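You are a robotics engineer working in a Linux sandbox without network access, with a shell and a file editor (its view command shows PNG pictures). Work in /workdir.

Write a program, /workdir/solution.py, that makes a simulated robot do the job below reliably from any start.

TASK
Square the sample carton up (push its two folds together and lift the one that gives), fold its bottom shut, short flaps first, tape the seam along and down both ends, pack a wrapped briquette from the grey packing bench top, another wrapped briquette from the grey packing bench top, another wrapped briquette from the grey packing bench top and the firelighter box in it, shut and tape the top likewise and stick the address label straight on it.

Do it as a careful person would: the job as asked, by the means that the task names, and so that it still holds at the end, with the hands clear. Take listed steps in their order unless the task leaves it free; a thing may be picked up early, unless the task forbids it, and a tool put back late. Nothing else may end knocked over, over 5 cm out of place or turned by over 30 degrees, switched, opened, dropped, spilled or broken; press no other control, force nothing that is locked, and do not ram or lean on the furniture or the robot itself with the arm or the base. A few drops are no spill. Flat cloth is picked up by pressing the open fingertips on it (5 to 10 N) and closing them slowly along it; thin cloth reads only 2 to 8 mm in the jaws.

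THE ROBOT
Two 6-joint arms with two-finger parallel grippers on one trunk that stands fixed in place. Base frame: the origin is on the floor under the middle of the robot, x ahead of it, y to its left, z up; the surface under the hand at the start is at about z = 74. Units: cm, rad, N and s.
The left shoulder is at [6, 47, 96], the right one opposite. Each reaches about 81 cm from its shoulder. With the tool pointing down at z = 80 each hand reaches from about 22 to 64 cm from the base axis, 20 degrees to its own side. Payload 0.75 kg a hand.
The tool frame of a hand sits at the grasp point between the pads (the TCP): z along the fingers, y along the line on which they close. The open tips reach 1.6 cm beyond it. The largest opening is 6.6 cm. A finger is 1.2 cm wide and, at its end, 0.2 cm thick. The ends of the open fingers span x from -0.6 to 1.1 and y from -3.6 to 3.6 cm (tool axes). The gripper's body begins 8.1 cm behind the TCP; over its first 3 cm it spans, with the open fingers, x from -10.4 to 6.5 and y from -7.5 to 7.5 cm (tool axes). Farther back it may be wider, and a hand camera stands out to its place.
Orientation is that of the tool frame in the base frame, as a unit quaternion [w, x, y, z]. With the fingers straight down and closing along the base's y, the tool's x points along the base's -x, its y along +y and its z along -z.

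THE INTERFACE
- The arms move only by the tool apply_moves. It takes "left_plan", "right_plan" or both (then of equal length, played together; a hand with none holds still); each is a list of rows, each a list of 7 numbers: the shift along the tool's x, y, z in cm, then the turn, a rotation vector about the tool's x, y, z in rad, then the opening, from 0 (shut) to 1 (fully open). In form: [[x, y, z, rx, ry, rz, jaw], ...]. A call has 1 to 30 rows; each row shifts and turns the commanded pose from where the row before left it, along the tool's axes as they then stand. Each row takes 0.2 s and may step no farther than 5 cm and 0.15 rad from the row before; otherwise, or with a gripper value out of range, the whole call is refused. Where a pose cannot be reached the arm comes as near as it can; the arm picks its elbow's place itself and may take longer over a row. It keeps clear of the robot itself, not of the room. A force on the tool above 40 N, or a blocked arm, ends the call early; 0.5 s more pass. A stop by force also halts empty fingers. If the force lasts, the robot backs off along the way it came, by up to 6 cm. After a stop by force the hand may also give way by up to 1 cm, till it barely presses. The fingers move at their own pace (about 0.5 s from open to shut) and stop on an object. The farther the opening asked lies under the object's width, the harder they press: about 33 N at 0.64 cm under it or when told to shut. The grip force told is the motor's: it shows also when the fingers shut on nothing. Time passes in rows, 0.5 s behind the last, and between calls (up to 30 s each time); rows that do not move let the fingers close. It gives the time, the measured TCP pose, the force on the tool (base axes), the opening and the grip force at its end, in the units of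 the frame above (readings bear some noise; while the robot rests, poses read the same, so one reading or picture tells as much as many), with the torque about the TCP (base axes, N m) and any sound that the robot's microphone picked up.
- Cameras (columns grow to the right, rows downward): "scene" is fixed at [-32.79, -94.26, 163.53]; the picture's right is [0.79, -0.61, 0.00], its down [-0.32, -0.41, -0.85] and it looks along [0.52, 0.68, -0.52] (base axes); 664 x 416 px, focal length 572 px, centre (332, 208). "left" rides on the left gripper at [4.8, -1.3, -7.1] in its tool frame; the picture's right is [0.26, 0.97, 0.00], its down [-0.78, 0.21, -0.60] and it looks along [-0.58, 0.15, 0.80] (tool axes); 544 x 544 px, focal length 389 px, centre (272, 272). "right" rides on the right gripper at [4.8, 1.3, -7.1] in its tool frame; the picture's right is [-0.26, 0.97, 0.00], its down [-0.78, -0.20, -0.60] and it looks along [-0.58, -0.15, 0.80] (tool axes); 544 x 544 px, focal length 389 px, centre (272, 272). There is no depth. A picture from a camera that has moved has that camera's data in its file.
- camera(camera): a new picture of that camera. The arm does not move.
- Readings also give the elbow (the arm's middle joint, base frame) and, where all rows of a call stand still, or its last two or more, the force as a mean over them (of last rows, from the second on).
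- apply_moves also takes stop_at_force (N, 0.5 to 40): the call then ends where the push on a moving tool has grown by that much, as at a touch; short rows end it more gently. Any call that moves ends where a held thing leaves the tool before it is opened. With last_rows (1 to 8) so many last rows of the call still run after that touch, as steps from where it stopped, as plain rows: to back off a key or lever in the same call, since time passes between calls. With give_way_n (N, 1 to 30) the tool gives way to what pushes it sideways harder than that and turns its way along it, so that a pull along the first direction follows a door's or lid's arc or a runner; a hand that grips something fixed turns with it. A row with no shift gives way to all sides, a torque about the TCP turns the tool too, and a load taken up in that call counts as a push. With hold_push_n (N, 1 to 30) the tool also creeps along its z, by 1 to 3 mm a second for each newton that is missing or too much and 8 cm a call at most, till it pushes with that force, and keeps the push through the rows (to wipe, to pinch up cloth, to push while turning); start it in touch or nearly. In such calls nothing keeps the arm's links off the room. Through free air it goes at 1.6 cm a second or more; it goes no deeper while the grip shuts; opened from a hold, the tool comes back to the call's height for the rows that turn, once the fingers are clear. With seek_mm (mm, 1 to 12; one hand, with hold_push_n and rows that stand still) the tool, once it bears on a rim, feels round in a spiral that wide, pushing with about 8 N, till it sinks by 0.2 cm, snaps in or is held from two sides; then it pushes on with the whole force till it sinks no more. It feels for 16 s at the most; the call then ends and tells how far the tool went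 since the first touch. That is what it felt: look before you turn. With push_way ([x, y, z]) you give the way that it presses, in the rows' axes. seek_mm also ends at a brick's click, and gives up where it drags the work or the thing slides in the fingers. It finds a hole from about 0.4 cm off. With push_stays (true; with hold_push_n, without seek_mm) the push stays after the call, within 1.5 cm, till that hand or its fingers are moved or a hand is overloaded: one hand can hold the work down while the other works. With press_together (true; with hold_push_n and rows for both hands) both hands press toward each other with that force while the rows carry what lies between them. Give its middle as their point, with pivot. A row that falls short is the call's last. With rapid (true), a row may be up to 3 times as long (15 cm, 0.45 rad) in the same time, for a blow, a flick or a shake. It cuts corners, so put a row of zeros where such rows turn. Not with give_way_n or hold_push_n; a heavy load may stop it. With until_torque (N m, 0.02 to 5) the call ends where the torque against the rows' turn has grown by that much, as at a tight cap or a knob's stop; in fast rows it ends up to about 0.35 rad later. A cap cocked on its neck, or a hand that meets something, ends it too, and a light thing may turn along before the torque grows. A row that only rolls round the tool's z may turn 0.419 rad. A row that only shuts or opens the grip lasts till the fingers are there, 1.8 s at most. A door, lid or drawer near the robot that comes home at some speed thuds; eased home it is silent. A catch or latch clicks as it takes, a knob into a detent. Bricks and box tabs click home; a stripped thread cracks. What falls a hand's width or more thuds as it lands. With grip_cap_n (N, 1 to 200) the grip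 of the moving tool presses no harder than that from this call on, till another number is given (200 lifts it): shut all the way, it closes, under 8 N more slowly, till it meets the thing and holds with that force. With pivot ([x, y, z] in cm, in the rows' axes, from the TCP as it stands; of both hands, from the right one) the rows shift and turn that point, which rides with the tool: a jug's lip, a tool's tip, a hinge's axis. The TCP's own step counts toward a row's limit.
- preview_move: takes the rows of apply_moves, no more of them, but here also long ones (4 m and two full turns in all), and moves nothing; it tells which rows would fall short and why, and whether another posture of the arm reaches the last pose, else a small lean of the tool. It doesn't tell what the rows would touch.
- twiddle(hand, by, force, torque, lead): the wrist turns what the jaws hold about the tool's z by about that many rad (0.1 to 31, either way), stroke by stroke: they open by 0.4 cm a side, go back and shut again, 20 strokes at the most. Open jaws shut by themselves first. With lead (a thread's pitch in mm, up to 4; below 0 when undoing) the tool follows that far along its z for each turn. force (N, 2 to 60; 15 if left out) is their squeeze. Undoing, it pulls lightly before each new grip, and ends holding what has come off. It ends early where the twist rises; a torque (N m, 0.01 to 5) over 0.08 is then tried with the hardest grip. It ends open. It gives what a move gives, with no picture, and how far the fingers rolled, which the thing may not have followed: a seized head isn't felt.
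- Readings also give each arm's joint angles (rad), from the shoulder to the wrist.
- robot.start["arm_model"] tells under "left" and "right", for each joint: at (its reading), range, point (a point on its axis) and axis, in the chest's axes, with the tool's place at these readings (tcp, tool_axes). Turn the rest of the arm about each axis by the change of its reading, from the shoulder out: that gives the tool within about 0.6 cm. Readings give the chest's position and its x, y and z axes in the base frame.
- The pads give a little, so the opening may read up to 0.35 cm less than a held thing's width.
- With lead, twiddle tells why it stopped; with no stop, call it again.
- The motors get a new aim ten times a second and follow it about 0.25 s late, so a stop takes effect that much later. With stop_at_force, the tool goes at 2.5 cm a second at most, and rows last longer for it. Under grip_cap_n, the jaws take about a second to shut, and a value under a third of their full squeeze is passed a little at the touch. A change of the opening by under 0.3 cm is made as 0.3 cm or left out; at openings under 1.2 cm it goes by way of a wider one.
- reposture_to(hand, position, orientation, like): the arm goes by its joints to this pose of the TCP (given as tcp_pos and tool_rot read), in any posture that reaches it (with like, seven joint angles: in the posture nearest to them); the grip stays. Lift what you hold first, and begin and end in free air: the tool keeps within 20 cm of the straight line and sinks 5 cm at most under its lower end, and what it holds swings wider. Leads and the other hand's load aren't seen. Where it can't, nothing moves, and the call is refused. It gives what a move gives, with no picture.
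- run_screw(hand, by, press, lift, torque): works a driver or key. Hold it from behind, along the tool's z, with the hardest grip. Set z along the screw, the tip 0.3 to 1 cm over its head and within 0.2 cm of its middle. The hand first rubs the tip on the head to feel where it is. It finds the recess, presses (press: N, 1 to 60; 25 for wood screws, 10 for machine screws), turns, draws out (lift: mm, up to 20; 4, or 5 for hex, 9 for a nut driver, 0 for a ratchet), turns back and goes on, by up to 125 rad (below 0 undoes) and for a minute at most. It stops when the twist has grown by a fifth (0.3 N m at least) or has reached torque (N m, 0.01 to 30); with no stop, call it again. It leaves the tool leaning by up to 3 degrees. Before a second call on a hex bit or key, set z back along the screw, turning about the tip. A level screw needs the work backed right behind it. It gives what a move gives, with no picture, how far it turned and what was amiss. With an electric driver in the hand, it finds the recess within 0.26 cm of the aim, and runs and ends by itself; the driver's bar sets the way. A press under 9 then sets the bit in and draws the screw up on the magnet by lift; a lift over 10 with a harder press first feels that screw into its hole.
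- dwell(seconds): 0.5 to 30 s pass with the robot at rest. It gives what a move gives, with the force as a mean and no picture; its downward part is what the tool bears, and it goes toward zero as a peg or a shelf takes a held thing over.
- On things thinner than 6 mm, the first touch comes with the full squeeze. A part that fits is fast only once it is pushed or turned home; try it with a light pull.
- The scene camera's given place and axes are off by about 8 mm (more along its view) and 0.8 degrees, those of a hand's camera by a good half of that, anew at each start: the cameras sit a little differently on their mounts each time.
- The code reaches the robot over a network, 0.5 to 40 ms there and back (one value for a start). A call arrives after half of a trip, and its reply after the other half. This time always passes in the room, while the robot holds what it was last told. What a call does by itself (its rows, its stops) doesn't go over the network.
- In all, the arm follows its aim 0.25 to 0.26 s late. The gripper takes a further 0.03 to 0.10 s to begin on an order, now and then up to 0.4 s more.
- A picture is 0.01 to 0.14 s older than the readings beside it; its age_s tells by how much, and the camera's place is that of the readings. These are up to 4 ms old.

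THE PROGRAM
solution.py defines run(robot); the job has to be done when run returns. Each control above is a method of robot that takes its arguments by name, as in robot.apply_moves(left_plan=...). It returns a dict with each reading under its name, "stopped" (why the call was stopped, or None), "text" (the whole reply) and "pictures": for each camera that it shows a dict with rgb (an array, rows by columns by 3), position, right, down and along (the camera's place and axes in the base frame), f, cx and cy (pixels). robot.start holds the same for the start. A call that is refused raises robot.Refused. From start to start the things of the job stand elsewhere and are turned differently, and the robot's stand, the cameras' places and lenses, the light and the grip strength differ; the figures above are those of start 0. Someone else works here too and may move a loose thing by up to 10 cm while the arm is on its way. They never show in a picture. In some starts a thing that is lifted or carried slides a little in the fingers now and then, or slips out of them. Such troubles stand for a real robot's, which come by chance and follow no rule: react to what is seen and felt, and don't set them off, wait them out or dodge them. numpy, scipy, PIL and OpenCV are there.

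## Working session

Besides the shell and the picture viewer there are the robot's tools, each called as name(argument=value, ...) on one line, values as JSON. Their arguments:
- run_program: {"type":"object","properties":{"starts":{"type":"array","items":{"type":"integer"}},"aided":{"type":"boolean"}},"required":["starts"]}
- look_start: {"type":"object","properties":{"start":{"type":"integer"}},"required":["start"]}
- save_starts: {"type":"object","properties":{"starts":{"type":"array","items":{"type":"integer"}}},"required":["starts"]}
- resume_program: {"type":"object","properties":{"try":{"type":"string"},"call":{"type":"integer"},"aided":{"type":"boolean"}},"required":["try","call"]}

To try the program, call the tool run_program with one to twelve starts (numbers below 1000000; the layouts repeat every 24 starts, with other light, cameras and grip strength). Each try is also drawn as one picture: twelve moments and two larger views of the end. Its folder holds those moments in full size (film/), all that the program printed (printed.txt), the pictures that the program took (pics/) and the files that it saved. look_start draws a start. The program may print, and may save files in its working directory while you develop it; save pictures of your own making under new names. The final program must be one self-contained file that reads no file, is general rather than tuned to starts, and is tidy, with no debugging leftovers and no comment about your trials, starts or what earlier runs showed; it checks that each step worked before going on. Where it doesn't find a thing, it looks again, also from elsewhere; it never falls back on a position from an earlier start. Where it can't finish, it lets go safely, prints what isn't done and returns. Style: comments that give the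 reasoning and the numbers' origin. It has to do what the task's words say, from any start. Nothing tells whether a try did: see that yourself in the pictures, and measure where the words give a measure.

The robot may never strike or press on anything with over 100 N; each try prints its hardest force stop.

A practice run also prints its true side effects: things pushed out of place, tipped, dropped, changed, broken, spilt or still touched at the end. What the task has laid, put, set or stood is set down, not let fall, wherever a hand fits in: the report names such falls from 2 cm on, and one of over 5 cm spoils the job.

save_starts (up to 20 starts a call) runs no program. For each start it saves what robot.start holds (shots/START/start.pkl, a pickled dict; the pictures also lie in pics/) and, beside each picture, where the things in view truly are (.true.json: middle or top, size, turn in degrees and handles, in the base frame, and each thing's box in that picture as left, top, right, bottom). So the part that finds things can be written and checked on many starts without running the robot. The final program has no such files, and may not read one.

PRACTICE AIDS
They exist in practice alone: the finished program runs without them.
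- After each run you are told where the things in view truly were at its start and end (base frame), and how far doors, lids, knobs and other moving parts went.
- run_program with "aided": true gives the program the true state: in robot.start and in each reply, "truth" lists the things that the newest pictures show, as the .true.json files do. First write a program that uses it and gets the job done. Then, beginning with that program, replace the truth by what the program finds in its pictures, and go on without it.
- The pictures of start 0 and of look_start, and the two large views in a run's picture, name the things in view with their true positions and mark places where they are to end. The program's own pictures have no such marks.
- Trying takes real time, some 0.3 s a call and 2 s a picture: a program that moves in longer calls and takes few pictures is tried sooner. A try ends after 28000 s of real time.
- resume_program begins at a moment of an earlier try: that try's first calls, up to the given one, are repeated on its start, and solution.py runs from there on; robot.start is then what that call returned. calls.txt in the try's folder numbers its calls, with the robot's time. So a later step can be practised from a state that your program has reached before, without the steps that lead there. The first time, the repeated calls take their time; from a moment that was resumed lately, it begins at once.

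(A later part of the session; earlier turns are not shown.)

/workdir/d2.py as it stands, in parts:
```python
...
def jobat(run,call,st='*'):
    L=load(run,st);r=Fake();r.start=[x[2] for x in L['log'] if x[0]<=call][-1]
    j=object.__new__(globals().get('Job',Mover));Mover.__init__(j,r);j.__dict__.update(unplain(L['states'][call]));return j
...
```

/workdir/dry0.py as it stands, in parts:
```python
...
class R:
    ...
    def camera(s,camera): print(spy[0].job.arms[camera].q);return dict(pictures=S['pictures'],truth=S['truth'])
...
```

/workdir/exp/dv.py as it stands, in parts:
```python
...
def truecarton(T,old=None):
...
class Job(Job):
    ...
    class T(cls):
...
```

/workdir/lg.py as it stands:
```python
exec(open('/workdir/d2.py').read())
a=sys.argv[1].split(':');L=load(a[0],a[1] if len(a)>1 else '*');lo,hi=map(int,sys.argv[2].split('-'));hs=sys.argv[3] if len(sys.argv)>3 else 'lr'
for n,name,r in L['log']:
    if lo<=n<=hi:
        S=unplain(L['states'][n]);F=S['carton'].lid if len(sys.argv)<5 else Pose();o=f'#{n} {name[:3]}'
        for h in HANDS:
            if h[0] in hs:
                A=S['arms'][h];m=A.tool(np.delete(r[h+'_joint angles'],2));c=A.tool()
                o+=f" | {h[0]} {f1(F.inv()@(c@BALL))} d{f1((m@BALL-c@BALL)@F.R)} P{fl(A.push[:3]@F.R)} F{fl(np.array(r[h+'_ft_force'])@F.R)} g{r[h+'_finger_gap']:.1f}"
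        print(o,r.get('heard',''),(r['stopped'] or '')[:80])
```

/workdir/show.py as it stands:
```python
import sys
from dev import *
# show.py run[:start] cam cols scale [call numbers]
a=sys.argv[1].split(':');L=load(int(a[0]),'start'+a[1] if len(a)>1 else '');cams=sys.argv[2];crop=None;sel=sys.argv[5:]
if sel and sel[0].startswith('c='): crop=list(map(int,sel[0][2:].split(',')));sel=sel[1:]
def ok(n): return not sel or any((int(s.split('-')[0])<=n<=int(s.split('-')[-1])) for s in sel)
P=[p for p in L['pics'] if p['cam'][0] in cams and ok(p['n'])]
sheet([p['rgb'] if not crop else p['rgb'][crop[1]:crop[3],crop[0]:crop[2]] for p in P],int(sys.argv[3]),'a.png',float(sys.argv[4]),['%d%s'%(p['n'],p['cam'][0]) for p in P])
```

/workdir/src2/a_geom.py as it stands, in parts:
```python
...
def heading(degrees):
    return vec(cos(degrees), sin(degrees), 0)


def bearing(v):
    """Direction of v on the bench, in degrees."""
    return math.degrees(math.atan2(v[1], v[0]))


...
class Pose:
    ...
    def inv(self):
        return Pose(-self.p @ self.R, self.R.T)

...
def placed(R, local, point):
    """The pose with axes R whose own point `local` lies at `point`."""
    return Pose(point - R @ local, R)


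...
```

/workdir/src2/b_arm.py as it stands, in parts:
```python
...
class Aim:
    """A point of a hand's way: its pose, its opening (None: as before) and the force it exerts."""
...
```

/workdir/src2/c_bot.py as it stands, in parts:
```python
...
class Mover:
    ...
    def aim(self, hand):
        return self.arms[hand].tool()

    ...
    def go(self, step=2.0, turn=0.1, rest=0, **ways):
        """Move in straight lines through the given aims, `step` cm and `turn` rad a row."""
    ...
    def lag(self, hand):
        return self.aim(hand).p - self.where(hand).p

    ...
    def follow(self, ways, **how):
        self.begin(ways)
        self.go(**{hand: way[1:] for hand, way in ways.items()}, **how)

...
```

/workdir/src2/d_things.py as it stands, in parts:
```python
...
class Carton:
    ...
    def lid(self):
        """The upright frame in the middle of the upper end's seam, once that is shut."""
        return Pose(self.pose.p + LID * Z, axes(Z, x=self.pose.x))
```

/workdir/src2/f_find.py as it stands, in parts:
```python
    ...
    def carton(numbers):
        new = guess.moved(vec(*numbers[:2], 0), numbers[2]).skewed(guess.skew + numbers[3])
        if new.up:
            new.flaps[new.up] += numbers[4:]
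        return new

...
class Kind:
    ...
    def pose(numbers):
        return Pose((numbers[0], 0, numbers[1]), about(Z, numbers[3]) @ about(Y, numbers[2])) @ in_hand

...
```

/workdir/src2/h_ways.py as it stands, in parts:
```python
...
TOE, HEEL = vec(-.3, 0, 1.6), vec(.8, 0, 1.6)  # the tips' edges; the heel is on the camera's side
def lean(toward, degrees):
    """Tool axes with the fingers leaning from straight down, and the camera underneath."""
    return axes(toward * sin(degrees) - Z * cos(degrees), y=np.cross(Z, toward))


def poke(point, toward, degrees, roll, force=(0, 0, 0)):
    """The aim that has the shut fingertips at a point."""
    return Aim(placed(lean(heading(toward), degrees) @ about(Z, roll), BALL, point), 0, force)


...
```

View /workdir/runs/070_start27/film.png

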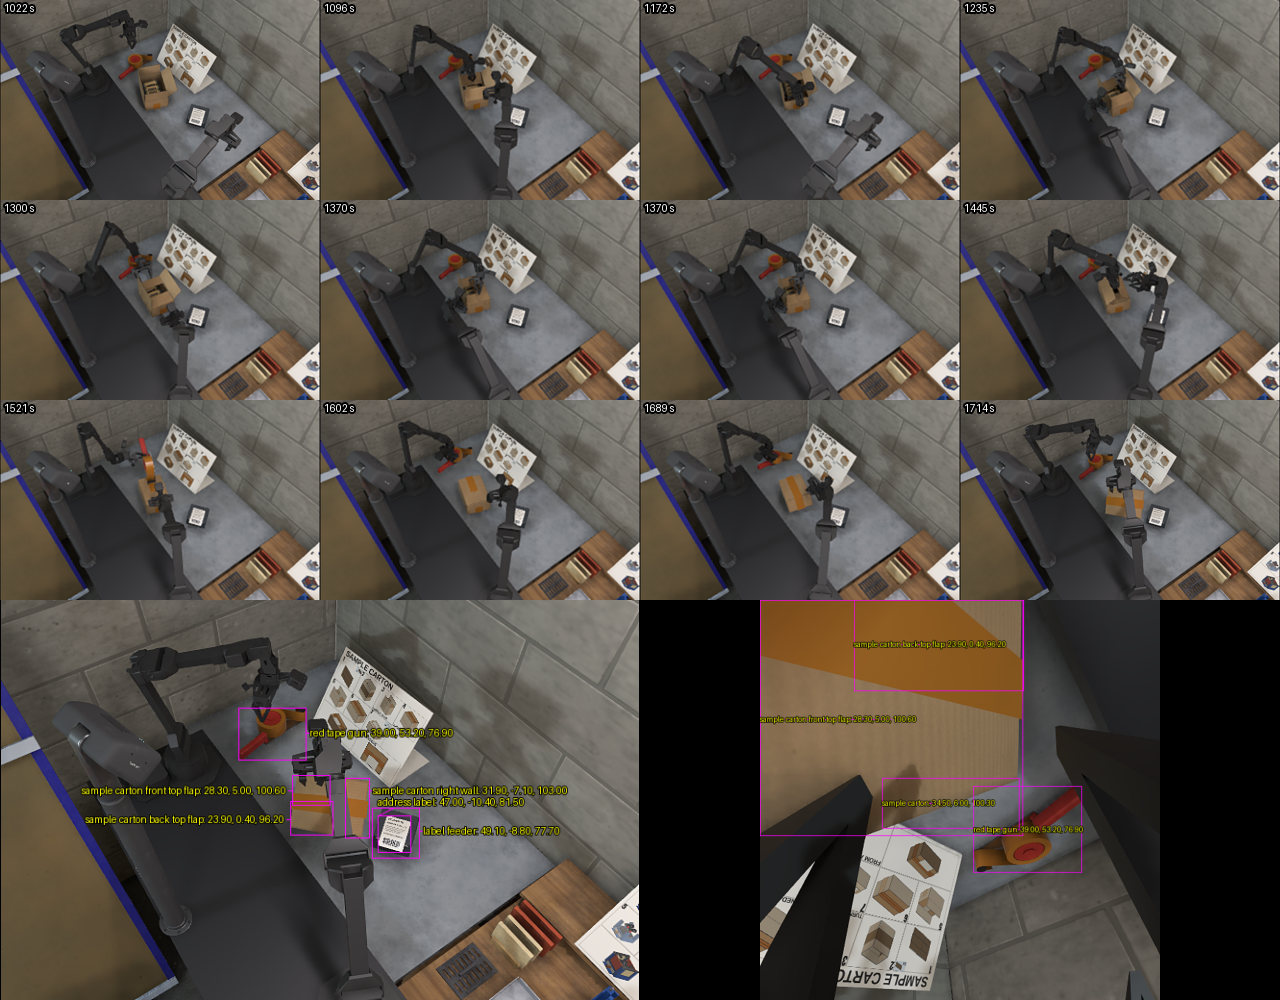

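```bash
cd /workdir && head -30 runs/070_start27/printed.txt | cut -c1-200; ./py lg.py 70 640-660 lr | cut -c1-170;  ./py lg.py 70 698-730 lr | cut -c1-170
```

```text
== 12 fold the top's short flaps @463 t=1022.8
  #469 carton [36.5 22.7 68.5] 89 [-51 2 0 -3] sh 0.81 err [-0.2 -0.4 0.0 -0.2] true 89 [-52 0 1 -2]
  #480 carton [36.6 22.7 67.9] 89 [-52 47 1 46] sh 0.77 err [-0.1 -0.5 0.0 -0.3] true 89 [-52 56 1 44]
   crease a flap [-1] -0.8  l/7: carton r6 s12 -0.8;
   crease a flap [1] -0.8  l/7: carton r6 s17 -0.8;
== 13 fold the top's long flaps @491 t=1176.7
  #498 carton [36.6 22.8 68.1] 89 [-51 84 1 87] sh 0.77 err [-0.1 -0.4 0.0 -0.2] true 89 [-52 82 1 84]
#499 reposture left [ 0.    0.01  0.    0.01 -0.   -0.    0.  ]
#500 reposture right [ 0.    0.02  0.    0.01 -0.    0.    0.  ]
  #509 carton [35.8 20.1 68.3] 89 [-51 84 0 90] sh 0.80 err [-0.1 -0.4 0.0 -0.4] true 89 [-52 82 1 84]
  #542 carton [35.5 18.1 81.2] 89 [-41 84 1 91] sh 0.71 err [-0.1 -0.4 0.0 -0.4] true 89 [-41 82 1 84]
Trying to fold the top's long flaps: a long flap has not folded.
#543 reposture left [ 0.    0.01  0.    0.01 -0.   -0.    0.  ]
#544 reposture right [ 0.    0.02  0.    0.01 -0.    0.    0.  ]
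  #550 carton [35.5 18.1 81.4] 89 [-40 85 -0 93] sh 0.70 err [-0.1 -0.4 0.0 -0.2] true 89 [-41 82 1 84]
#551 reposture left [ 0.    0.01  0.    0.01 -0.   -0.    0.  ]
#552 reposture right [ 0.    0.02  0.    0.01 -0.    0.    0.  ]
  #561 carton [36.1 20.1 68.1] 89 [-40 85 1 96] sh 0.81 err [-0.1 -0.4 0.0 -0.4] true 89 [-41 82 1 84]
  #593 carton [35.5 20.3 73.0] 89 [51 84 1 99] sh 0.75 err [-0.1 -0.3 0.0 -0.3] true 90 [52 87 1 87]
  #620 carton [35.4 20.3 72.8] 89 [52 85 52 100] sh 0.75 err [-0.1 -0.4 0.0 -0.3] true 90 [52 87 53 87]
== 14 tack the top shut @620 t=1454.6
  #626 carton [35.4 20.2 72.9] 89 [52 85 53 102] sh 0.75 err [-0.1 -0.4 0.0 -0.2] true 90 [52 87 53 87]
  #629 tape gun [30.3 48.7 15.6] err [0.1 -0.4 -0.4]
   in hand [0.8 0.3 0.4] [0.0 -1.7 1.0]
#645 l [ 39.2  35.4 104. ] d [-0.1  0.2 -0.5] r2.4 F [ 2. -2. -4.] g 2.18  {'heard': 'rip, rip, rip'}
#647 l [43.2 48.1 90.4] d [-0.4 -1.3  0. ] r6.6 F [-1.  0.  4.] g 2.18  {'heard': 'rip'}
#649 l [41.9 44.  92.4] d [-0.1 -0.5  0.4] r9.5 F [2. 2. 0.] g 2.45  {'heard': 'rip'}
#650 l [41.7 43.3 93.1] d [-0.1 -0.4  0.6] r9.5 F [2. 1. 1.] g 2.45  {'heard': 'rip'}
#655 l [40.5 39.4 95.5] d [ 0.1 -0.3  1.2] r11.2 F [3. 2. 6.] g 2.5  {'heard': 'rip'}
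#657 l [ 43.3  48.5 106.6] d [-0.1  0.  -0.2] r0.4 F [ 2.  0. -7.] g 2.3  {'heard': 'rip, rip, snap'}
#640 dwe | l [9.8 -0.1 27.3] d[-0.1 0.1 -0.1] P[0 0 4] F[-0 0 -2] g2.2 | r [-16.8 -2.8 18.0] d[-0.1 0.0 -0.1] P[0 0 0] F[5 -2 -1] g6.6  
#642 app | l [9.8 -0.1 27.3] d[-0.1 0.1 -0.2] P[0 0 4] F[0 -0 -3] g2.2 | r [-8.0 -0.0 9.7] d[-0.1 0.1 0.5] P[0 0 0] F[-5 0 -1] g6.6  
#643 app | l [9.8 -0.1 27.3] d[-0.1 0.1 -0.3] P[0 0 4] F[0 0 -3] g2.2 | r [-8.0 -0.0 0.7] d[-0.4 0.0 -0.2] P[0 0 -17] F[1 -1 18] g4.6  
#644 app | l [3.1 -0.3 22.8] d[-0.0 0.1 -0.7] P[0 0 0] F[2 1 -4] g2.2 | r [-8.0 -0.0 0.7] d[-0.4 0.1 -0.1] P[0 0 -17] F[1 -1 18] g4.6  
#645 app | l [15.5 -0.3 19.1] d[0.2 0.1 -0.5] P[2 0 2] F[-1 -3 -4] g2.2 | r [-8.0 -0.0 0.7] d[-0.4 0.1 -0.2] P[0 0 -17] F[0 -1 19] g4.6 rip, rip, rip 
#646 app | l [29.7 -0.3 8.0] d[0.2 0.1 -0.0] P[0 -0 3] F[-0 1 -2] g2.2 | r [-8.0 -0.0 0.7] d[-0.4 0.1 -0.2] P[0 0 -17] F[-0 -1 18] g4.6  
#647 app | l [28.6 -0.3 5.8] d[-1.4 -0.0 0.0] P[-6 -0 2] F[-0 1 4] g2.2 | r [-8.0 -0.0 0.7] d[-0.4 0.1 -0.2] P[0 0 -17] F[1 -0 18] g4.6 rip 
#648 app | l [28.6 -0.3 2.3] d[-1.5 -0.0 0.2] P[-6 -0 2] F[0 0 5] g2.4 | r [-8.0 -0.0 0.7] d[-0.4 0.1 -0.2] P[0 0 -17] F[-0 -1 18] g4.6  
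#649 app | l [24.4 -0.3 7.8] d[-0.5 -0.0 0.5] P[-3 -0 4] F[3 -1 0] g2.5 | r [-8.0 -0.0 0.7] d[-0.4 0.1 -0.2] P[0 0 -17] F[-0 -1 19] g4.6 rip 
#650 app | l [23.6 -0.3 8.4] d[-0.5 -0.1 0.7] P[-3 -0 4] F[2 -2 1] g2.5 | r [-8.0 -0.0 0.7] d[-0.4 0.1 -0.2] P[0 0 -17] F[-0 -1 18] g4.6 rip 
#651 app | l [22.9 -0.3 8.9] d[-0.4 -0.1 0.8] P[-3 -0 4] F[2 -2 1] g2.5 | r [-8.0 -0.0 0.7] d[-0.4 0.1 -0.2] P[0 0 -17] F[-1 -1 18] g4.6  
#652 app | l [22.1 -0.3 9.4] d[-0.4 -0.1 0.8] P[-3 -0 4] F[2 -1 2] g2.5 | r [-8.0 -0.0 0.7] d[-0.4 0.1 -0.2] P[0 0 -17] F[-0 0 18] g4.6  
#653 app | l [21.3 -0.3 9.9] d[-0.3 -0.2 0.9] P[-3 -0 4] F[2 -2 3] g2.5 | r [-8.0 -0.0 0.7] d[-0.4 0.1 -0.2] P[0 0 -17] F[0 -0 18] g4.6  
#654 app | l [20.4 -0.3 10.4] d[-0.3 -0.2 1.1] P[-3 -0 4] F[2 -2 4] g2.5 | r [-8.0 -0.0 0.7] d[-0.4 0.1 -0.2] P[0 0 -17] F[0 -1 18] g4.6  
#655 app | l [19.6 -0.3 10.8] d[-0.3 -0.2 1.3] P[-3 -0 4] F[3 -2 6] g2.5 | r [-8.0 -0.0 0.7] d[-0.4 0.1 -0.2] P[0 0 -17] F[1 -1 18] g4.6 rip 
#656 app | l [18.7 -0.3 11.1] d[-0.2 -0.2 1.5] P[-3 -0 4] F[3 -2 7] g2.5 | r [-8.0 -0.0 0.7] d[-0.5 0.1 -0.3] P[0 0 -17] F[-0 -1 17] g4.6  
#657 app | l [29.1 -0.3 21.9] d[0.0 0.1 -0.2] P[0 0 4] F[0 -2 -7] g2.3 | r [-8.0 -0.0 0.7] d[-0.4 0.1 -0.2] P[0 0 -17] F[0 -0 18] g4.6 rip, rip, snap 
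#658 app | l [29.9 -0.3 25.3] d[0.0 0.0 -0.1] P[0 0 4] F[0 0 -7] g2.3 | r [-8.0 -0.0 0.7] d[-0.4 0.1 -0.2] P[0 0 -17] F[-0 -1 17] g4.6  
#659 app | l [29.9 -0.3 25.3] d[0.0 0.0 0.0] P[0 0 4] F[1 -0 -6] g2.3 | r [-8.0 0.0 6.7] d[-0.1 0.1 -0.3] P[0 0 0] F[1 -1 -2] g4.6  
#660 app | l [29.9 -0.3 25.3] d[0.0 -0.0 0.1] P[0 0 4] F[2 -0 -7] g2.3 | r [-20.3 -5.0 11.9] d[-0.1 0.1 0.1] P[0 0 0] F[0 1 -2] g6.6  
#698 app | l [9.8 -0.1 27.3] d[0.0 -0.0 -0.1] P[0 0 4] F[1 -0 -2] g2.2 | r [-20.4 -4.9 11.9] d[-0.2 -0.1 0.1] P[0 0 0] F[2 -0 -0] g6.6  
#699 app | l [9.8 -0.1 27.3] d[-0.0 -0.0 -0.2] P[0 0 4] F[0 1 -2] g2.2 | r [-16.8 -2.8 18.0] d[-0.1 -0.2 -0.4] P[0 0 0] F[5 -2 -1] g6.6  
#700 dwe | l [9.8 -0.1 27.3] d[-0.0 -0.0 -0.2] P[0 0 4] F[0 -0 -2] g2.2 | r [-16.8 -2.8 18.0] d[-0.1 -0.2 -0.4] P[0 0 0] F[4 -2 -1] g6.6  
#702 app | l [9.8 -0.1 27.3] d[0.0 -0.0 -0.3] P[0 0 4] F[-0 0 -2] g2.2 | r [-7.0 -6.2 3.5] d[0.0 -0.0 0.3] P[0 0 0] F[-8 3 0] g0.0  
#703 app | l [9.8 -0.1 27.3] d[0.0 -0.0 -0.4] P[0 0 4] F[-1 0 -3] g2.2 | r [-7.0 -6.2 0.5] d[-0.2 0.0 -0.3] P[0 0 -19] F[6 -2 18] g0.0  
#704 app | l [-27.7 -0.6 17.3] d[0.2 0.1 -0.4] P[0 0 0] F[-1 -0 -2] g2.2 | r [-7.0 -6.2 0.5] d[-0.2 0.1 -0.4] P[0 0 -19] F[5 -1 19] g0.0  
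#705 app | l [-25.5 -0.6 10.3] d[0.4 -0.1 -0.9] P[6 -0 4] F[-8 -0 -7] g2.2 | r [-7.0 -6.2 0.5] d[-0.2 0.1 -0.4] P[0 0 -19] F[4 -2 20] g0.0 rip, snap, rip 
#706 app | l [-12.4 -0.6 19.8] d[0.1 -0.0 -0.2] P[1 -0 4] F[-4 -2 -5] g2.2 | r [-7.0 -6.2 0.5] d[-0.2 0.1 -0.4] P[0 0 -19] F[3 -1 20] g0.0 rip 
#707 app | l [4.7 -0.6 18.9] d[0.0 0.1 -0.2] P[1 -0 -4] F[-3 -3 1] g2.2 | r [-7.0 -6.2 0.5] d[-0.2 0.1 -0.4] P[0 0 -19] F[3 -1 18] g0.0 rip, rip, rip, rip 
#708 app | l [23.5 -0.6 15.6] d[0.1 0.1 -0.2] P[1 0 4] F[-1 1 -2] g2.2 | r [-7.0 -6.2 0.5] d[-0.2 0.1 -0.5] P[0 0 -19] F[3 -1 19] g0.0 rip, rip 
#709 app | l [28.3 -0.6 5.7] d[-1.6 -0.1 0.1] P[-6 0 2] F[-0 1 3] g2.2 | r [-7.0 -6.2 0.5] d[-0.2 0.1 -0.5] P[0 0 -19] F[4 -1 18] g0.0 rip 
#710 app | l [28.3 -0.6 2.2] d[-1.6 -0.1 0.3] P[-6 0 2] F[-1 1 6] g2.4 | r [-7.0 -6.2 0.5] d[-0.2 0.1 -0.5] P[0 0 -19] F[3 -1 19] g0.0 rip 
#711 app | l [24.2 -0.6 7.5] d[-0.7 0.0 0.6] P[-3 0 4] F[2 -1 0] g2.4 | r [-7.0 -6.2 0.5] d[-0.2 0.1 -0.5] P[0 0 -19] F[2 -1 19] g0.0 rip 
#712 app | l [23.4 -0.6 8.1] d[-0.6 -0.1 0.7] P[-3 0 4] F[2 -1 1] g2.5 | r [-7.0 -6.2 0.5] d[-0.2 0.1 -0.4] P[0 0 -19] F[3 -1 18] g0.0  
#713 app | l [22.7 -0.6 8.7] d[-0.5 -0.0 0.7] P[-3 0 4] F[1 -2 2] g2.5 | r [-7.0 -6.2 0.5] d[-0.2 0.1 -0.4] P[0 0 -19] F[3 -1 19] g0.0  
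#714 app | l [21.9 -0.6 9.2] d[-0.5 -0.1 0.8] P[-3 0 4] F[3 -1 3] g2.5 | r [-7.0 -6.2 0.5] d[-0.2 0.1 -0.4] P[0 0 -19] F[3 -1 19] g0.0  
#715 app | l [21.1 -0.6 9.7] d[-0.4 -0.1 1.0] P[-3 0 4] F[2 -1 3] g2.5 | r [-7.0 -6.2 0.5] d[-0.2 0.1 -0.4] P[0 0 -19] F[2 -1 18] g0.0  
#716 app | l [20.3 -0.6 10.1] d[-0.4 -0.1 1.1] P[-3 0 4] F[1 -2 4] g2.5 | r [-7.0 -6.2 0.5] d[-0.2 0.1 -0.4] P[0 0 -19] F[2 -1 18] g0.0 rip 
#717 app | l [19.4 -0.6 10.5] d[-0.3 -0.1 1.3] P[-3 0 4] F[1 -1 4] g2.5 | r [-7.0 -6.2 0.5] d[-0.2 0.1 -0.4] P[0 0 -19] F[3 -1 19] g0.0  
#718 app | l [18.6 -0.6 10.8] d[-0.3 -0.2 1.4] P[-3 0 4] F[2 -1 5] g2.6 | r [-7.0 -6.2 0.5] d[-0.2 0.1 -0.3] P[0 0 -19] F[3 -1 19] g0.0  
#719 app | l [28.9 -0.6 21.7] d[-0.2 0.2 -0.1] P[0 0 4] F[0 -0 -8] g2.2 | r [-7.0 -6.2 0.5] d[-0.3 0.1 -0.4] P[0 0 -19] F[1 -1 20] g0.0 rip, rip, snap 
#720 app | l [29.7 -0.6 25.1] d[-0.2 0.1 -0.2] P[0 0 4] F[1 -0 -6] g2.2 | r [-7.0 -6.2 0.5] d[-0.3 0.1 -0.4] P[0 0 -19] F[1 -1 19] g0.0  
#721 app | l [29.7 -0.6 25.1] d[-0.1 0.1 -0.1] P[0 0 4] F[1 -1 -7] g2.2 | r [-7.0 -6.2 6.5] d[-0.2 0.2 -1.4] P[0 0 0] F[1 -0 -5] g0.0  
#722 app | l [27.5 3.3 4.8] d[-0.1 0.5 -0.3] P[0 0 0] F[-1 0 -2] g2.2 | r [-7.0 -6.2 6.5] d[-0.1 0.4 -1.1] P[0 0 0] F[5 -1 -5] g0.0  
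#723 app | l [28.9 8.3 -0.6] d[-0.2 0.4 -0.3] P[0 0 0] F[-1 3 -4] g2.2 | r [-7.0 -6.2 6.5] d[-0.1 0.4 -1.0] P[0 0 0] F[4 -1 -5] g0.0  
#724 app | l [28.9 8.3 -7.6] d[-0.1 0.1 -0.1] P[0 0 0] F[-1 -1 1] g2.2 | r [-7.0 -6.2 6.5] d[-0.1 0.3 -0.8] P[0 0 0] F[5 -1 -4] g0.0  
#725 app | l [28.9 8.3 -7.6] d[-0.1 0.1 -0.1] P[0 0 0] F[-1 1 1] g3.6 | r [-7.0 -6.2 6.5] d[-0.1 0.3 -0.8] P[0 0 0] F[5 -1 -5] g0.0  
#726 app | l [28.9 8.3 -0.6] d[-0.2 0.1 0.0] P[0 0 0] F[-1 1 -1] g3.6 | r [-7.0 -6.2 6.5] d[-0.1 0.3 -0.7] P[0 0 0] F[4 -1 -5] g0.0  
#727 app | l [28.9 8.3 -0.6] d[-0.3 0.1 0.1] P[0 0 0] F[1 -1 -1] g3.6 | r [-20.3 -5.0 11.9] d[0.0 -0.0 -0.7] P[0 0 0] F[6 -3 -3] g6.6  
#728 dwe | l [28.9 8.3 -0.6] d[-0.2 0.1 0.2] P[0 0 0] F[0 -1 -3] g3.6 | r [-20.3 -5.0 11.9] d[-0.1 -0.1 -0.8] P[0 0 0] F[7 -2 -2] g6.6  
#730 app | l [18.0 7.4 13.3] d[-0.0 0.2 -0.1] P[0 0 0] F[-0 1 -2] g6.6 | r [-20.3 -5.0 11.9] d[-0.2 -0.0 -0.8] P[0 0 0] F[4 -2 -4] g6.6  
```

```bash
cd /workdir && ./py lg.py 67 254-272 l | cut -c1-120; ./py - <<'EOF'
exec(open('/workdir/d2.py').read())
for r,c in((70,703),(67,256)):
    j=jobat(r,c);print((j.carton.lid.inv()@j.aim('right')).R)
EOF
cat > exp/o.py <<'EOF'
def main(j):
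    s=j.robot;s.verbose=False;lid=j.carton.lid
    def test(name,mk,forces):
        j.follow({'right':[mk(3.5,0),mk(0,0)]},step=.7)
        for f in forces:
            j.go(step=.7,rest=10,right=[mk(0,0),mk(0,f)]);lag=j.lag('right')[2];F=j.reply['right_ft_force'][2]
            j.go(step=.7,rest=2,right=[mk(0,0),mk(2.5,0)]);s.camera(camera='scene');T=truecarton(s.fresh,j.carton)
            print(name,f,'lag %.2f'%lag,F,'z %.2f'%T.pose.p[2])
            if T.pose.p[2]>79.5: return True
    def two(up,f): return Aim(placed(lean(heading(bearing(lid.x)+10),50),HEEL,lid@(-7,0,up)),9 and 6,-f*Z)
    def one(up,f): return poke(lid@(-7,-6.2,up+.5),bearing(lid.x)+30,50,45,-f*Z)
    test('two',two,(14,18,22,26,30)) or test('one',one,(8,10,12,14,16,18,20,23,26))
EOF
./m 70 662
```

```text
#254 app | l [9.7 -0.1 27.3] d[-0.1 -0.1 -0.3] P[0 0 4] F[-1 -1 -2] g2.2  
#255 app | l [-22.4 0.4 23.1] d[-0.0 0.1 -0.8] P[0 0 0] F[4 2 -5] g2.2  
#256 app | l [-28.0 -0.4 17.7] d[-0.0 0.1 -0.7] P[0 0 0] F[4 2 -4] g2.2  
#257 app | l [-25.7 -0.4 10.6] d[0.1 -0.1 -0.8] P[6 0 4] F[-5 0 -7] g2.2 rip 
#258 app | l [-13.1 -0.4 20.1] d[0.0 -0.1 -0.3] P[1 0 4] F[-4 -3 -5] g2.2 rip 
#259 app | l [4.1 -0.4 19.4] d[0.2 0.2 -0.1] P[1 -0 -4] F[-2 -2 3] g2.2 rip, rip, rip, rip 
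#260 app | l [23.3 -0.4 16.4] d[0.2 0.1 -0.4] P[1 0 4] F[-2 1 -4] g2.2 rip, rip 
#261 app | l [28.8 -0.4 5.9] d[-0.3 0.0 -0.2] P[-6 -0 2] F[6 -1 -2] g2.2 rip 
#262 app | l [28.8 -0.4 2.6] d[-0.3 0.1 -0.3] P[-6 -0 2] F[6 1 -1] g2.2  
#263 app | l [24.5 -0.4 8.1] d[-0.0 0.1 -0.4] P[-3 -0 4] F[4 -2 -8] g2.2  
#264 app | l [23.8 -0.4 8.7] d[-0.0 0.0 -0.3] P[-3 -0 4] F[6 -2 -7] g2.2  
#265 app | l [23.0 -0.4 9.3] d[-0.0 0.0 -0.4] P[-3 -0 4] F[5 -1 -6] g2.2  
#266 app | l [22.2 -0.4 9.8] d[-0.0 0.1 -0.4] P[-3 -0 4] F[6 -2 -7] g2.2  
#267 app | l [21.4 -0.4 10.3] d[0.1 0.1 -0.3] P[-3 -0 4] F[6 -2 -6] g2.2 snap 
#268 app | l [29.9 -0.4 24.8] d[0.1 -0.0 -0.3] P[0 0 4] F[-0 0 -7] g2.2  
#269 app | l [30.0 -0.4 25.4] d[0.1 -0.0 -0.5] P[0 0 4] F[0 -1 -7] g2.2  
#270 app | l [30.0 -0.4 25.4] d[0.2 0.0 -0.2] P[0 0 4] F[-0 -1 -6] g2.2  
#271 app | l [33.3 -1.2 20.7] d[0.1 0.3 -0.8] P[0 0 0] F[0 -0 -2] g2.2  
#272 app | l [27.3 13.7 -8.0] d[0.2 0.0 -0.3] P[0 0 0] F[0 -1 -0] g2.2  
[[-0.5   0.56  0.66]
 [ 0.87  0.32  0.38]
 [-0.    0.77 -0.64]]
[[-0.45 -0.71  0.54]
 [-0.45  0.71  0.54]
 [-0.77  0.   -0.64]]
```

resume_program(try="070_start27", call=662, aided=true)

```text
start 27: the program ran to its end; ended at 1650 s after 46 calls; force stops 0; side effects: order gun is still touched; picture: runs/071_start27/film.png
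truly, at the start (base frame, cm): wrapped briquette middle [29.9, -13.8, 75.9], turned -15.0 degrees; sample carton inside top [34.6, 29.6, 81.8], turned -78.0 degrees; wrapped briquette middle [27.6, -25.0, 75.9], turned -136.0 degrees; wrapped briquette middle [26.5, -3.2, 75.9], turned -23.0 degrees; firelighter box middle [40.0, -24.5, 75.5], turned -141.0 degrees; address label middle [47.0, -10.4, 81.5], turned -53.0 degrees; sample carton front bottom flap middle [30.3, 28.6, 74.2], turned to 0.0 degrees (shut 90.0, open 0.0); sample carton back bottom flap middle [33.5, 14.0, 75.1], turned to 0.0 degrees (shut 90.0, open 0.0); sample carton left bottom flap middle [29.9, 32.1, 74.8], turned to 0.0 degrees (shut 90.0, open 0.0); sample carton back wall middle [42.2, 15.9, 75.1], turned to 178.0 degrees (shut 90.0, open 0.0); sample carton left wall middle [38.2, 34.0, 74.8], turned to 2.0 degrees (shut 90.0, open 0.0); sample carton right bottom flap middle [34.6, 10.6, 74.4], turned to -0.0 degrees (shut 90.0, open 0.0); sample carton front top flap middle [47.6, 32.5, 74.2], turned to 0.0 degrees (shut 90.0, open 0.0); sample carton left top flap middle [46.5, 35.8, 74.8], turned to 0.0 degrees (shut 90.0, open 0.0); sample carton back top flap middle [50.8, 17.8, 75.1], turned to 0.0 degrees (shut 90.0, open 0.0); label feeder middle [49.1, -8.8, 77.7], turned -53.0 degrees
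truly, at the end (base frame, cm): sample carton middle [42.9, 18.4, 79.2], turned -107.0 degrees; wrapped briquette middle [37.5, 28.7, 76.6], turned -11.0 degrees; sample carton inside top [35.6, 20.6, 74.8], turned -107.0 degrees; wrapped briquette middle [36.4, 24.4, 76.6], turned -16.0 degrees; wrapped briquette middle [35.5, 20.5, 76.2], turned -16.0 degrees; firelighter box middle [33.6, 14.2, 76.2], turned 162.0 degrees; address label middle [47.0, -10.4, 81.5], turned -53.0 degrees; red tape gun middle [43.2, 45.8, 108.6], turned -106.0 degrees; sample carton right top flap middle [33.4, 13.5, 83.9], turned to 90.0 degrees (shut 90.0, open 0.0); sample carton front top flap middle [39.3, 19.5, 84.3], turned to 90.3 degrees (shut 90.0, open 0.0); sample carton right wall middle [32.3, 9.9, 79.2], turned to 89.8 degrees (shut 90.0, open 0.0); sample carton back top flap middle [31.8, 21.7, 84.3], turned to 89.9 degrees (shut 90.0, open 0.0); sample carton right bottom flap middle [33.4, 13.5, 74.5], turned to 89.7 degrees (shut 90.0, open 0.0); sample carton front bottom flap middle [39.3, 19.5, 74.2], turned to 90.0 degrees (shut 90.0, open 0.0); sample carton left top flap middle [37.7, 27.6, 83.9], turned to 90.0 degrees (shut 90.0, open 0.0); sample carton back wall middle [28.2, 22.8, 79.2], turned to 90.2 degrees (shut 90.0, open 0.0)
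truly, parts that move: sample carton front bottom flap turns from 90 (shut) to 0 (open) degrees: 0 at the start, 0 to 90.3 on the way, 90 at the end; sample carton back bottom flap turns from 90 (shut) to 0 (open) degrees: 0 at the start, 0 to 90.2 on the way, 90 at the end; sample carton left bottom flap turns from 90 (shut) to 0 (open) degrees: 0 at the start, 0 to 89.9 on the way, 89.7 at the end; sample carton back wall turns from 90 (shut) to 0 (open) degrees: 178 at the start, 90.1 to 178 on the way, 90.2 at the end; sample carton left wall turns from 90 (shut) to 0 (open) degrees: 2 at the start, 2 to 89.9 on the way, 89.8 at the end; sample carton right bottom flap turns from 90 (shut) to 0 (open) degrees: -0 at the start, -0 to 90 on the way, 89.7 at the end; sample carton front top flap turns from 90 (shut) to 0 (open) degrees: 0 at the start, -82 to 90.3 on the way, 90.3 at the end; sample carton left top flap turns from 90 (shut) to 0 (open) degrees: 0 at the start, 0 to 136.4 on the way, 90 at the end
two 14 lag 0.21 14.9 z 79.22
two 18 lag 0.19 18.5 z 79.22
two 22 lag 0.17 22.7 z 79.22
two 26 lag 0.18 26.1 z 79.22
two 30 lag 0.24 31.3 z 79.22
one 8 lag -0.02 9.2 z 79.22
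one 10 lag 0.08 12.1 z 79.22
one 12 lag 0.07 13.7 z 79.22
one 14 lag 0.06 16.5 z 79.22
one 16 lag 0.03 16.8 z 79.22
one 18 lag -0.03 18.4 z 79.22
one 20 lag -0.02 21.1 z 79.22
one 23 lag 0.14 25.0 z 79.22
one 26 lag 0.06 27.8 z 79.22
```

```bash
cd /workdir && ./py show.py 70 left,right 3 .8 697-740
```

```text
(no output)
```

View /workdir/tmp/a.png

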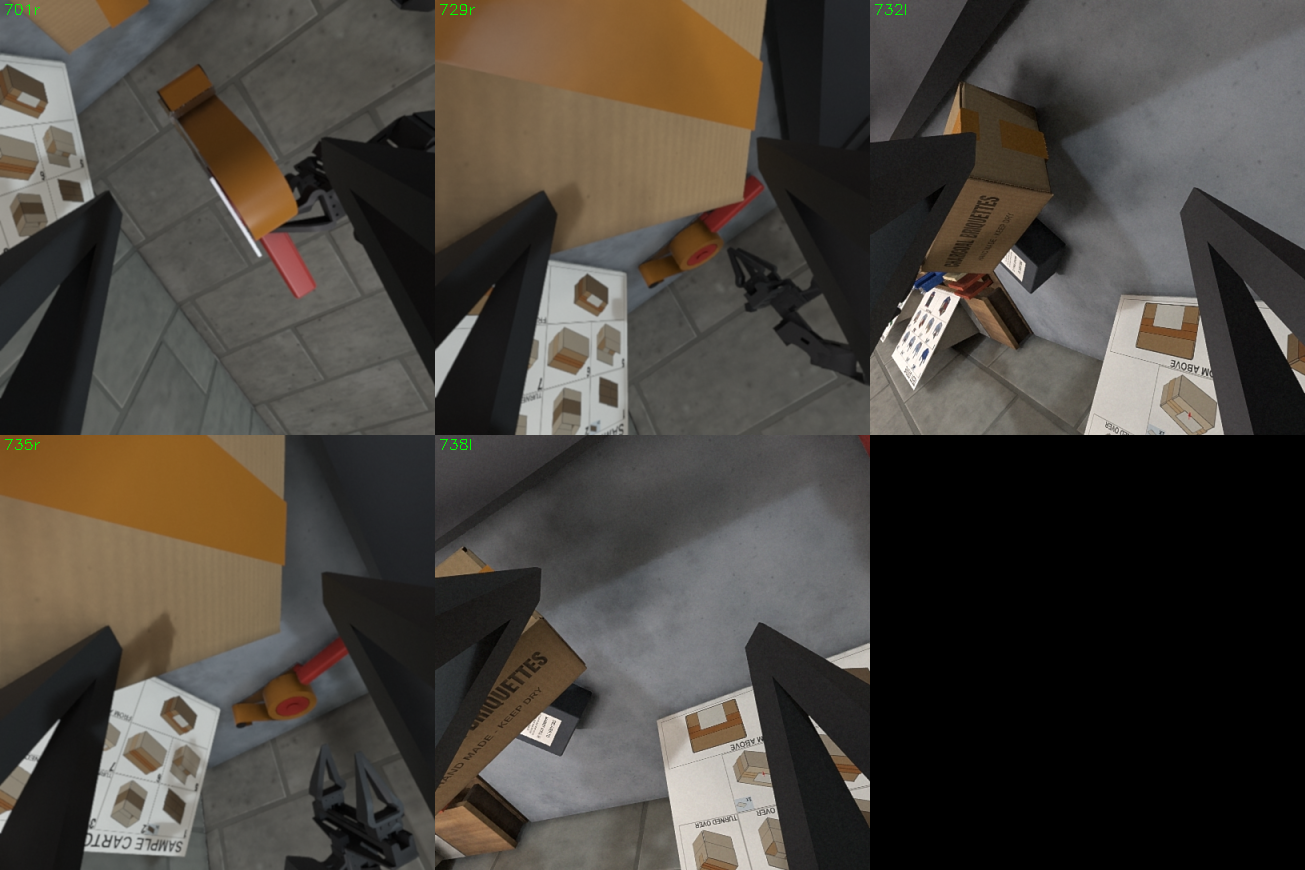

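```bash
cd /workdir && echo 'ATTEMPTS=1;UPTO=15;TRACE=(14,)' > exp/o.py && ./m 70 620; grep -n "GUN\|gun" src2/f_find.py | head -30; sed -n '/^TAPE_GUN/,/^$/p' src2/f_find.py
```

```text
138:# The gun lies on its side: x runs from the handle's middle to the head, y toward the tape roll.
139:TAPE_GUN = Kind(BENCH + 2.9, [("red", 78, patch(6.3, 1.1, 1.5, (.3, 0))),
157:KINDS = {"tape gun": TAPE_GUN, "label": LABEL, GOODS[3]: FIRELIGHTERS,
161:def fit_held_gun(view, tool, in_hand):
162:    """The gun's pose in the tool frame, from the outline of its tape roll, roller and handle.
171:    numbers, share, _ = fit([view], lambda n: [tool @ pose(n) @ s for s in (tape, TAPE_GUN.solids[0])],
174:        raise Trouble("the tape gun does not sit in the hand as it should")
TAPE_GUN = Kind(BENCH + 2.9, [("red", 78, patch(6.3, 1.1, 1.5, (.3, 0))),
                              ("red", 79.3, patch(0, 0, 1.5, (13.2, 2.5), 3.75))],
                range(-180, 180, 6),
                [brick((-5.75, -.95, -1.55), (7, .95, 1.55)), 3.63 * RING + vec(12.95, 2.7, 2.4)],
                "red", [((-6, -1.2, -2), (8, 1.2, 2)), ((7.8, -3, -2.9), (18.6, 7.8, 2.9)),
                        ((17, -4.9, -2.9), (24.3, 2, 2.6))],
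                [*[(u, 0, 0, 2.3) for u in (-4, -1, 2)],
                 *[(13.3 + 2.6 * u, 2.4 + 2.6 * v, 0, 3.6) for u, v, _ in RING[::3]],
                 *[(u, v, w, 1.4) for u, v in ((23, -3.6), (21, -1.5), (19.5, -3)) for w in (-1.6, 1.6)]],
                2.16)
# The label lies on its dark feeder, and its -x end stands out over the feeder's front.
LABEL = Kind(BENCH + 7.5, [("light", 81.5, patch(5.7, 3.8, 2))], range(-85, 86, 6),
             [brick((-5.7, -3.8, -.02), (5.7, 3.8, 0))],
             "light", [((-3.5, -6, -7.5), (8.5, 6, 0)), ((-5.7, -3.8, -.3), (0, 3.8, .1))],
             [(u, v, w, 2) for u, w in ((-1.5, -1.5), (3, -4.5)) for v in (-2, 2)])
STUCK_LABEL = Kind(BENCH + 2 * LID, [("pale", BENCH + 2 * LID, patch(5.7, 3.8, 1))], range(0, 180, 6),
                   LABEL.solids, "pale")
GOODS = ["first briquette", "second briquette", "third briquette", "firelighter box"]
KINDS = {"tape gun": TAPE_GUN, "label": LABEL, GOODS[3]: FIRELIGHTERS,
         **dict.fromkeys(GOODS[:3], BRIQUETTE)}
```

resume_program(try="070_start27", call=620, aided=true)

```text
start 27: the program ran to its end; ended at 1553 s after 75 calls; force stops 0; side effects: order gun is still touched; picture: runs/072_start27/film.png
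truly, at the start (base frame, cm): wrapped briquette middle [29.9, -13.8, 75.9], turned -15.0 degrees; sample carton inside top [34.6, 29.6, 81.8], turned -78.0 degrees; wrapped briquette middle [27.6, -25.0, 75.9], turned -136.0 degrees; wrapped briquette middle [26.5, -3.2, 75.9], turned -23.0 degrees; firelighter box middle [40.0, -24.5, 75.5], turned -141.0 degrees; address label middle [47.0, -10.4, 81.5], turned -53.0 degrees; sample carton front bottom flap middle [30.3, 28.6, 74.2], turned to 0.0 degrees (shut 90.0, open 0.0); sample carton back bottom flap middle [33.5, 14.0, 75.1], turned to 0.0 degrees (shut 90.0, open 0.0); sample carton left bottom flap middle [29.9, 32.1, 74.8], turned to 0.0 degrees (shut 90.0, open 0.0); sample carton back wall middle [42.2, 15.9, 75.1], turned to 178.0 degrees (shut 90.0, open 0.0); sample carton left wall middle [38.2, 34.0, 74.8], turned to 2.0 degrees (shut 90.0, open 0.0); sample carton right bottom flap middle [34.6, 10.6, 74.4], turned to -0.0 degrees (shut 90.0, open 0.0); sample carton front top flap middle [47.6, 32.5, 74.2], turned to 0.0 degrees (shut 90.0, open 0.0); sample carton left top flap middle [46.5, 35.8, 74.8], turned to 0.0 degrees (shut 90.0, open 0.0); sample carton back top flap middle [50.8, 17.8, 75.1], turned to 0.0 degrees (shut 90.0, open 0.0); label feeder middle [49.1, -8.8, 77.7], turned -53.0 degrees
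truly, at the end (base frame, cm): address label middle [47.0, -10.4, 81.5], turned -53.0 degrees; red tape gun middle [28.5, 39.0, 108.6], turned 166.0 degrees; sample carton back top flap middle [31.9, 21.7, 84.3], turned to 90.3 degrees (shut 90.0, open 0.0); sample carton left wall middle [38.8, 31.3, 79.2], turned to 89.8 degrees (shut 90.0, open 0.0); sample carton front top flap middle [39.3, 19.5, 84.3], turned to 90.3 degrees (shut 90.0, open 0.0); sample carton back wall middle [28.3, 22.8, 79.2], turned to 90.2 degrees (shut 90.0, open 0.0); sample carton right top flap middle [33.5, 13.5, 83.9], turned to 90.0 degrees (shut 90.0, open 0.0); grate middle [39.0, -53.2, 74.8], turned 0.0 degrees; narrow clay tile middle [51.9, -55.5, 79.0], turned -90.0 degrees; narrow clay tile middle [55.3, -55.5, 79.0], turned -90.0 degrees; sample carton right wall middle [32.4, 9.9, 79.2], turned to 89.8 degrees (shut 90.0, open 0.0); wide clay tile middle [58.7, -55.5, 79.0], turned -90.0 degrees
truly, parts that move: sample carton front bottom flap turns from 90 (shut) to 0 (open) degrees: 0 at the start, 0 to 90.3 on the way, 89.9 at the end; sample carton back bottom flap turns from 90 (shut) to 0 (open) degrees: 0 at the start, 0 to 90.2 on the way, 89.9 at the end; sample carton left bottom flap turns from 90 (shut) to 0 (open) degrees: 0 at the start, 0 to 89.9 on the way, 89.7 at the end; sample carton back wall turns from 90 (shut) to 0 (open) degrees: 178 at the start, 90.1 to 178 on the way, 90.2 at the end; sample carton left wall turns from 90 (shut) to 0 (open) degrees: 2 at the start, 2 to 89.9 on the way, 89.8 at the end; sample carton right bottom flap turns from 90 (shut) to 0 (open) degrees: -0 at the start, -0 to 90 on the way, 89.7 at the end; sample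 carton front top flap turns from 90 (shut) to 0 (open) degrees: 0 at the start, -82 to 90.3 on the way, 90.3 at the end; sample carton left top flap turns from 90 (shut) to 0 (open) degrees: 0 at the start, 0 to 136.4 on the way, 90 at the end
nan] F [-3 2 -2] g2.18 
#662 [13.9 -2.2][0 2] roller [13.4 0.2 -1.6] tilt 76 inh [-1.2 -6.8 -0.1] C [0.4 -0.1 -0.0 0.5][90 90 90 nan] F [2 -1 -7] g2.18 
#663 l [43.2 48.4 91.9] d [-0.4 -1.5 -0. ] r3.1 F [ 1.  0. -2.] g 2.18  {'heard': 'rip'}
#664 [13.6 -1.7][-6 2] roller [11.2 0.7 -0.3] tilt 81 inh [-1.3 -7.2 -0.4] C [0.4 -0.1 -0.0 0.5][90 90 90 nan] F [0 -1 -2] g2.18 rip
#666 [13.6 -3.2][-6 2] roller [10.7 0.9 -0.4] tilt 85 inh [-1.2 -6.6 -0.7] C [0.4 -0.1 -0.0 0.5][90 90 90 nan] F [-0 1 3] g2.18 
#668 [13.6 -6.9][-6 2] roller [10.1 1.0 -0.4] tilt 96 inh [-0.7 -6.1 -8.8] C [0.4 -0.1 -0.0 0.5][90 90 90 nan] F [-1 0 5] g2.34 
#669 l [42.  44.2 92.5] d [-0.2 -0.3  0.5] r9.0 F [2. 2. 0.] g 2.41  {'heard': 'rip'}
#670 [13.4 -6.4][-3 4] roller [8.4 0.7 -0.2] tilt 77 inh [-0.2 -4.4 -11.2] C [0.4 -0.1 -0.0 0.5][90 90 90 nan] F [3 -2 0] g2.41 rip
#671 l [41.7 43.5 93.1] d [-0.  -0.4  0.7] r9.2 F [2. 2. 1.] g 2.41  {'heard': 'rip'}
#672 [13.3 -6.3][-3 4] roller [8.0 0.8 -0.1] tilt 75 inh [-0.1 -3.8 -11.6] C [0.4 -0.1 -0.0 0.5][90 90 90 nan] F [3 -1 1] g2.41 rip
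#674 [13.3 -6.3][-3 4] roller [7.6 0.6 -0.3] tilt 72 inh [-0.1 -3.9 -11.7] C [0.4 -0.1 -0.0 0.5][90 90 90 nan] F [2 -0 2] g2.43 
#676 [13.2 -6.2][-3 4] roller [7.3 0.4 -0.2] tilt 70 inh [-0.1 -4.2 -12.3] C [0.4 -0.1 -0.0 0.5][90 90 90 nan] F [3 -1 2] g2.47 
#678 [13.2 -6.2][-3 4] roller [6.9 0.6 -0.0] tilt 68 inh [0.1 -3.5 -13.3] C [0.4 -0.1 -0.0 0.5][90 90 90 nan] F [3 -2 3] g2.48 
#680 [13.1 -6.2][-3 4] roller [6.3 0.6 -0.0] tilt 66 inh [0.2 -2.8 -13.7] C [0.4 -0.1 -0.0 0.5][90 90 90 nan] F [1 -2 4] g2.48 
#681 l [40.5 39.5 95.6] d [ 0.1 -0.3  1.2] r10.0 F [1. 1. 4.] g 2.5  {'heard': 'rip'}
#682 [13.1 -6.1][-3 4] roller [6.1 0.4 -0.2] tilt 63 inh [0.1 -3.2 -13.9] C [0.4 -0.1 -0.0 0.5][90 90 90 nan] F [1 -1 4] g2.50 rip
#684 [13.0 -6.1][-3 4] roller [5.5 0.5 -0.0] tilt 62 inh [0.3 -2.8 -15.0] C [0.4 -0.1 -0.0 0.5][90 90 90 nan] F [3 -2 5] g2.54 
#685 l [42.4 45.7 94. ] d [-0.  -0.1  0.6] r6.5 F [-2. -2.  4.] g 2.65  {'heard': 'rip, rip'}
#686 [17.2 -6.6][0 4] roller [11.1 0.9 -0.2] tilt 72 inh [0.4 -2.8 -17.6] C [0.4 -0.1 -0.0 0.5][90 90 90 nan] F [-3 1 4] g2.65 rip, rip
#687 l [ 43.6  49.5 110.2] d [-0.  -0.2 -0. ] r0.2 F [ 0.  1. -7.] g 2.23  {'heard': 'snap'}
#688 [21.2 9.6][0 4] roller [21.5 1.2 9.2] tilt 43 inh [-0.8 -2.9 4.7] C [0.4 -0.1 -0.0 0.5][90 90 90 nan] F [1 0 -7] g2.23 snap
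  #692 carton [35.5 20.2 72.9] 89 [90 85 90 101] sh 0.77 err [-0.1 -0.4 0.0 -0.4] true 90 [90 nan 90 90]
END 695 1553.1
```

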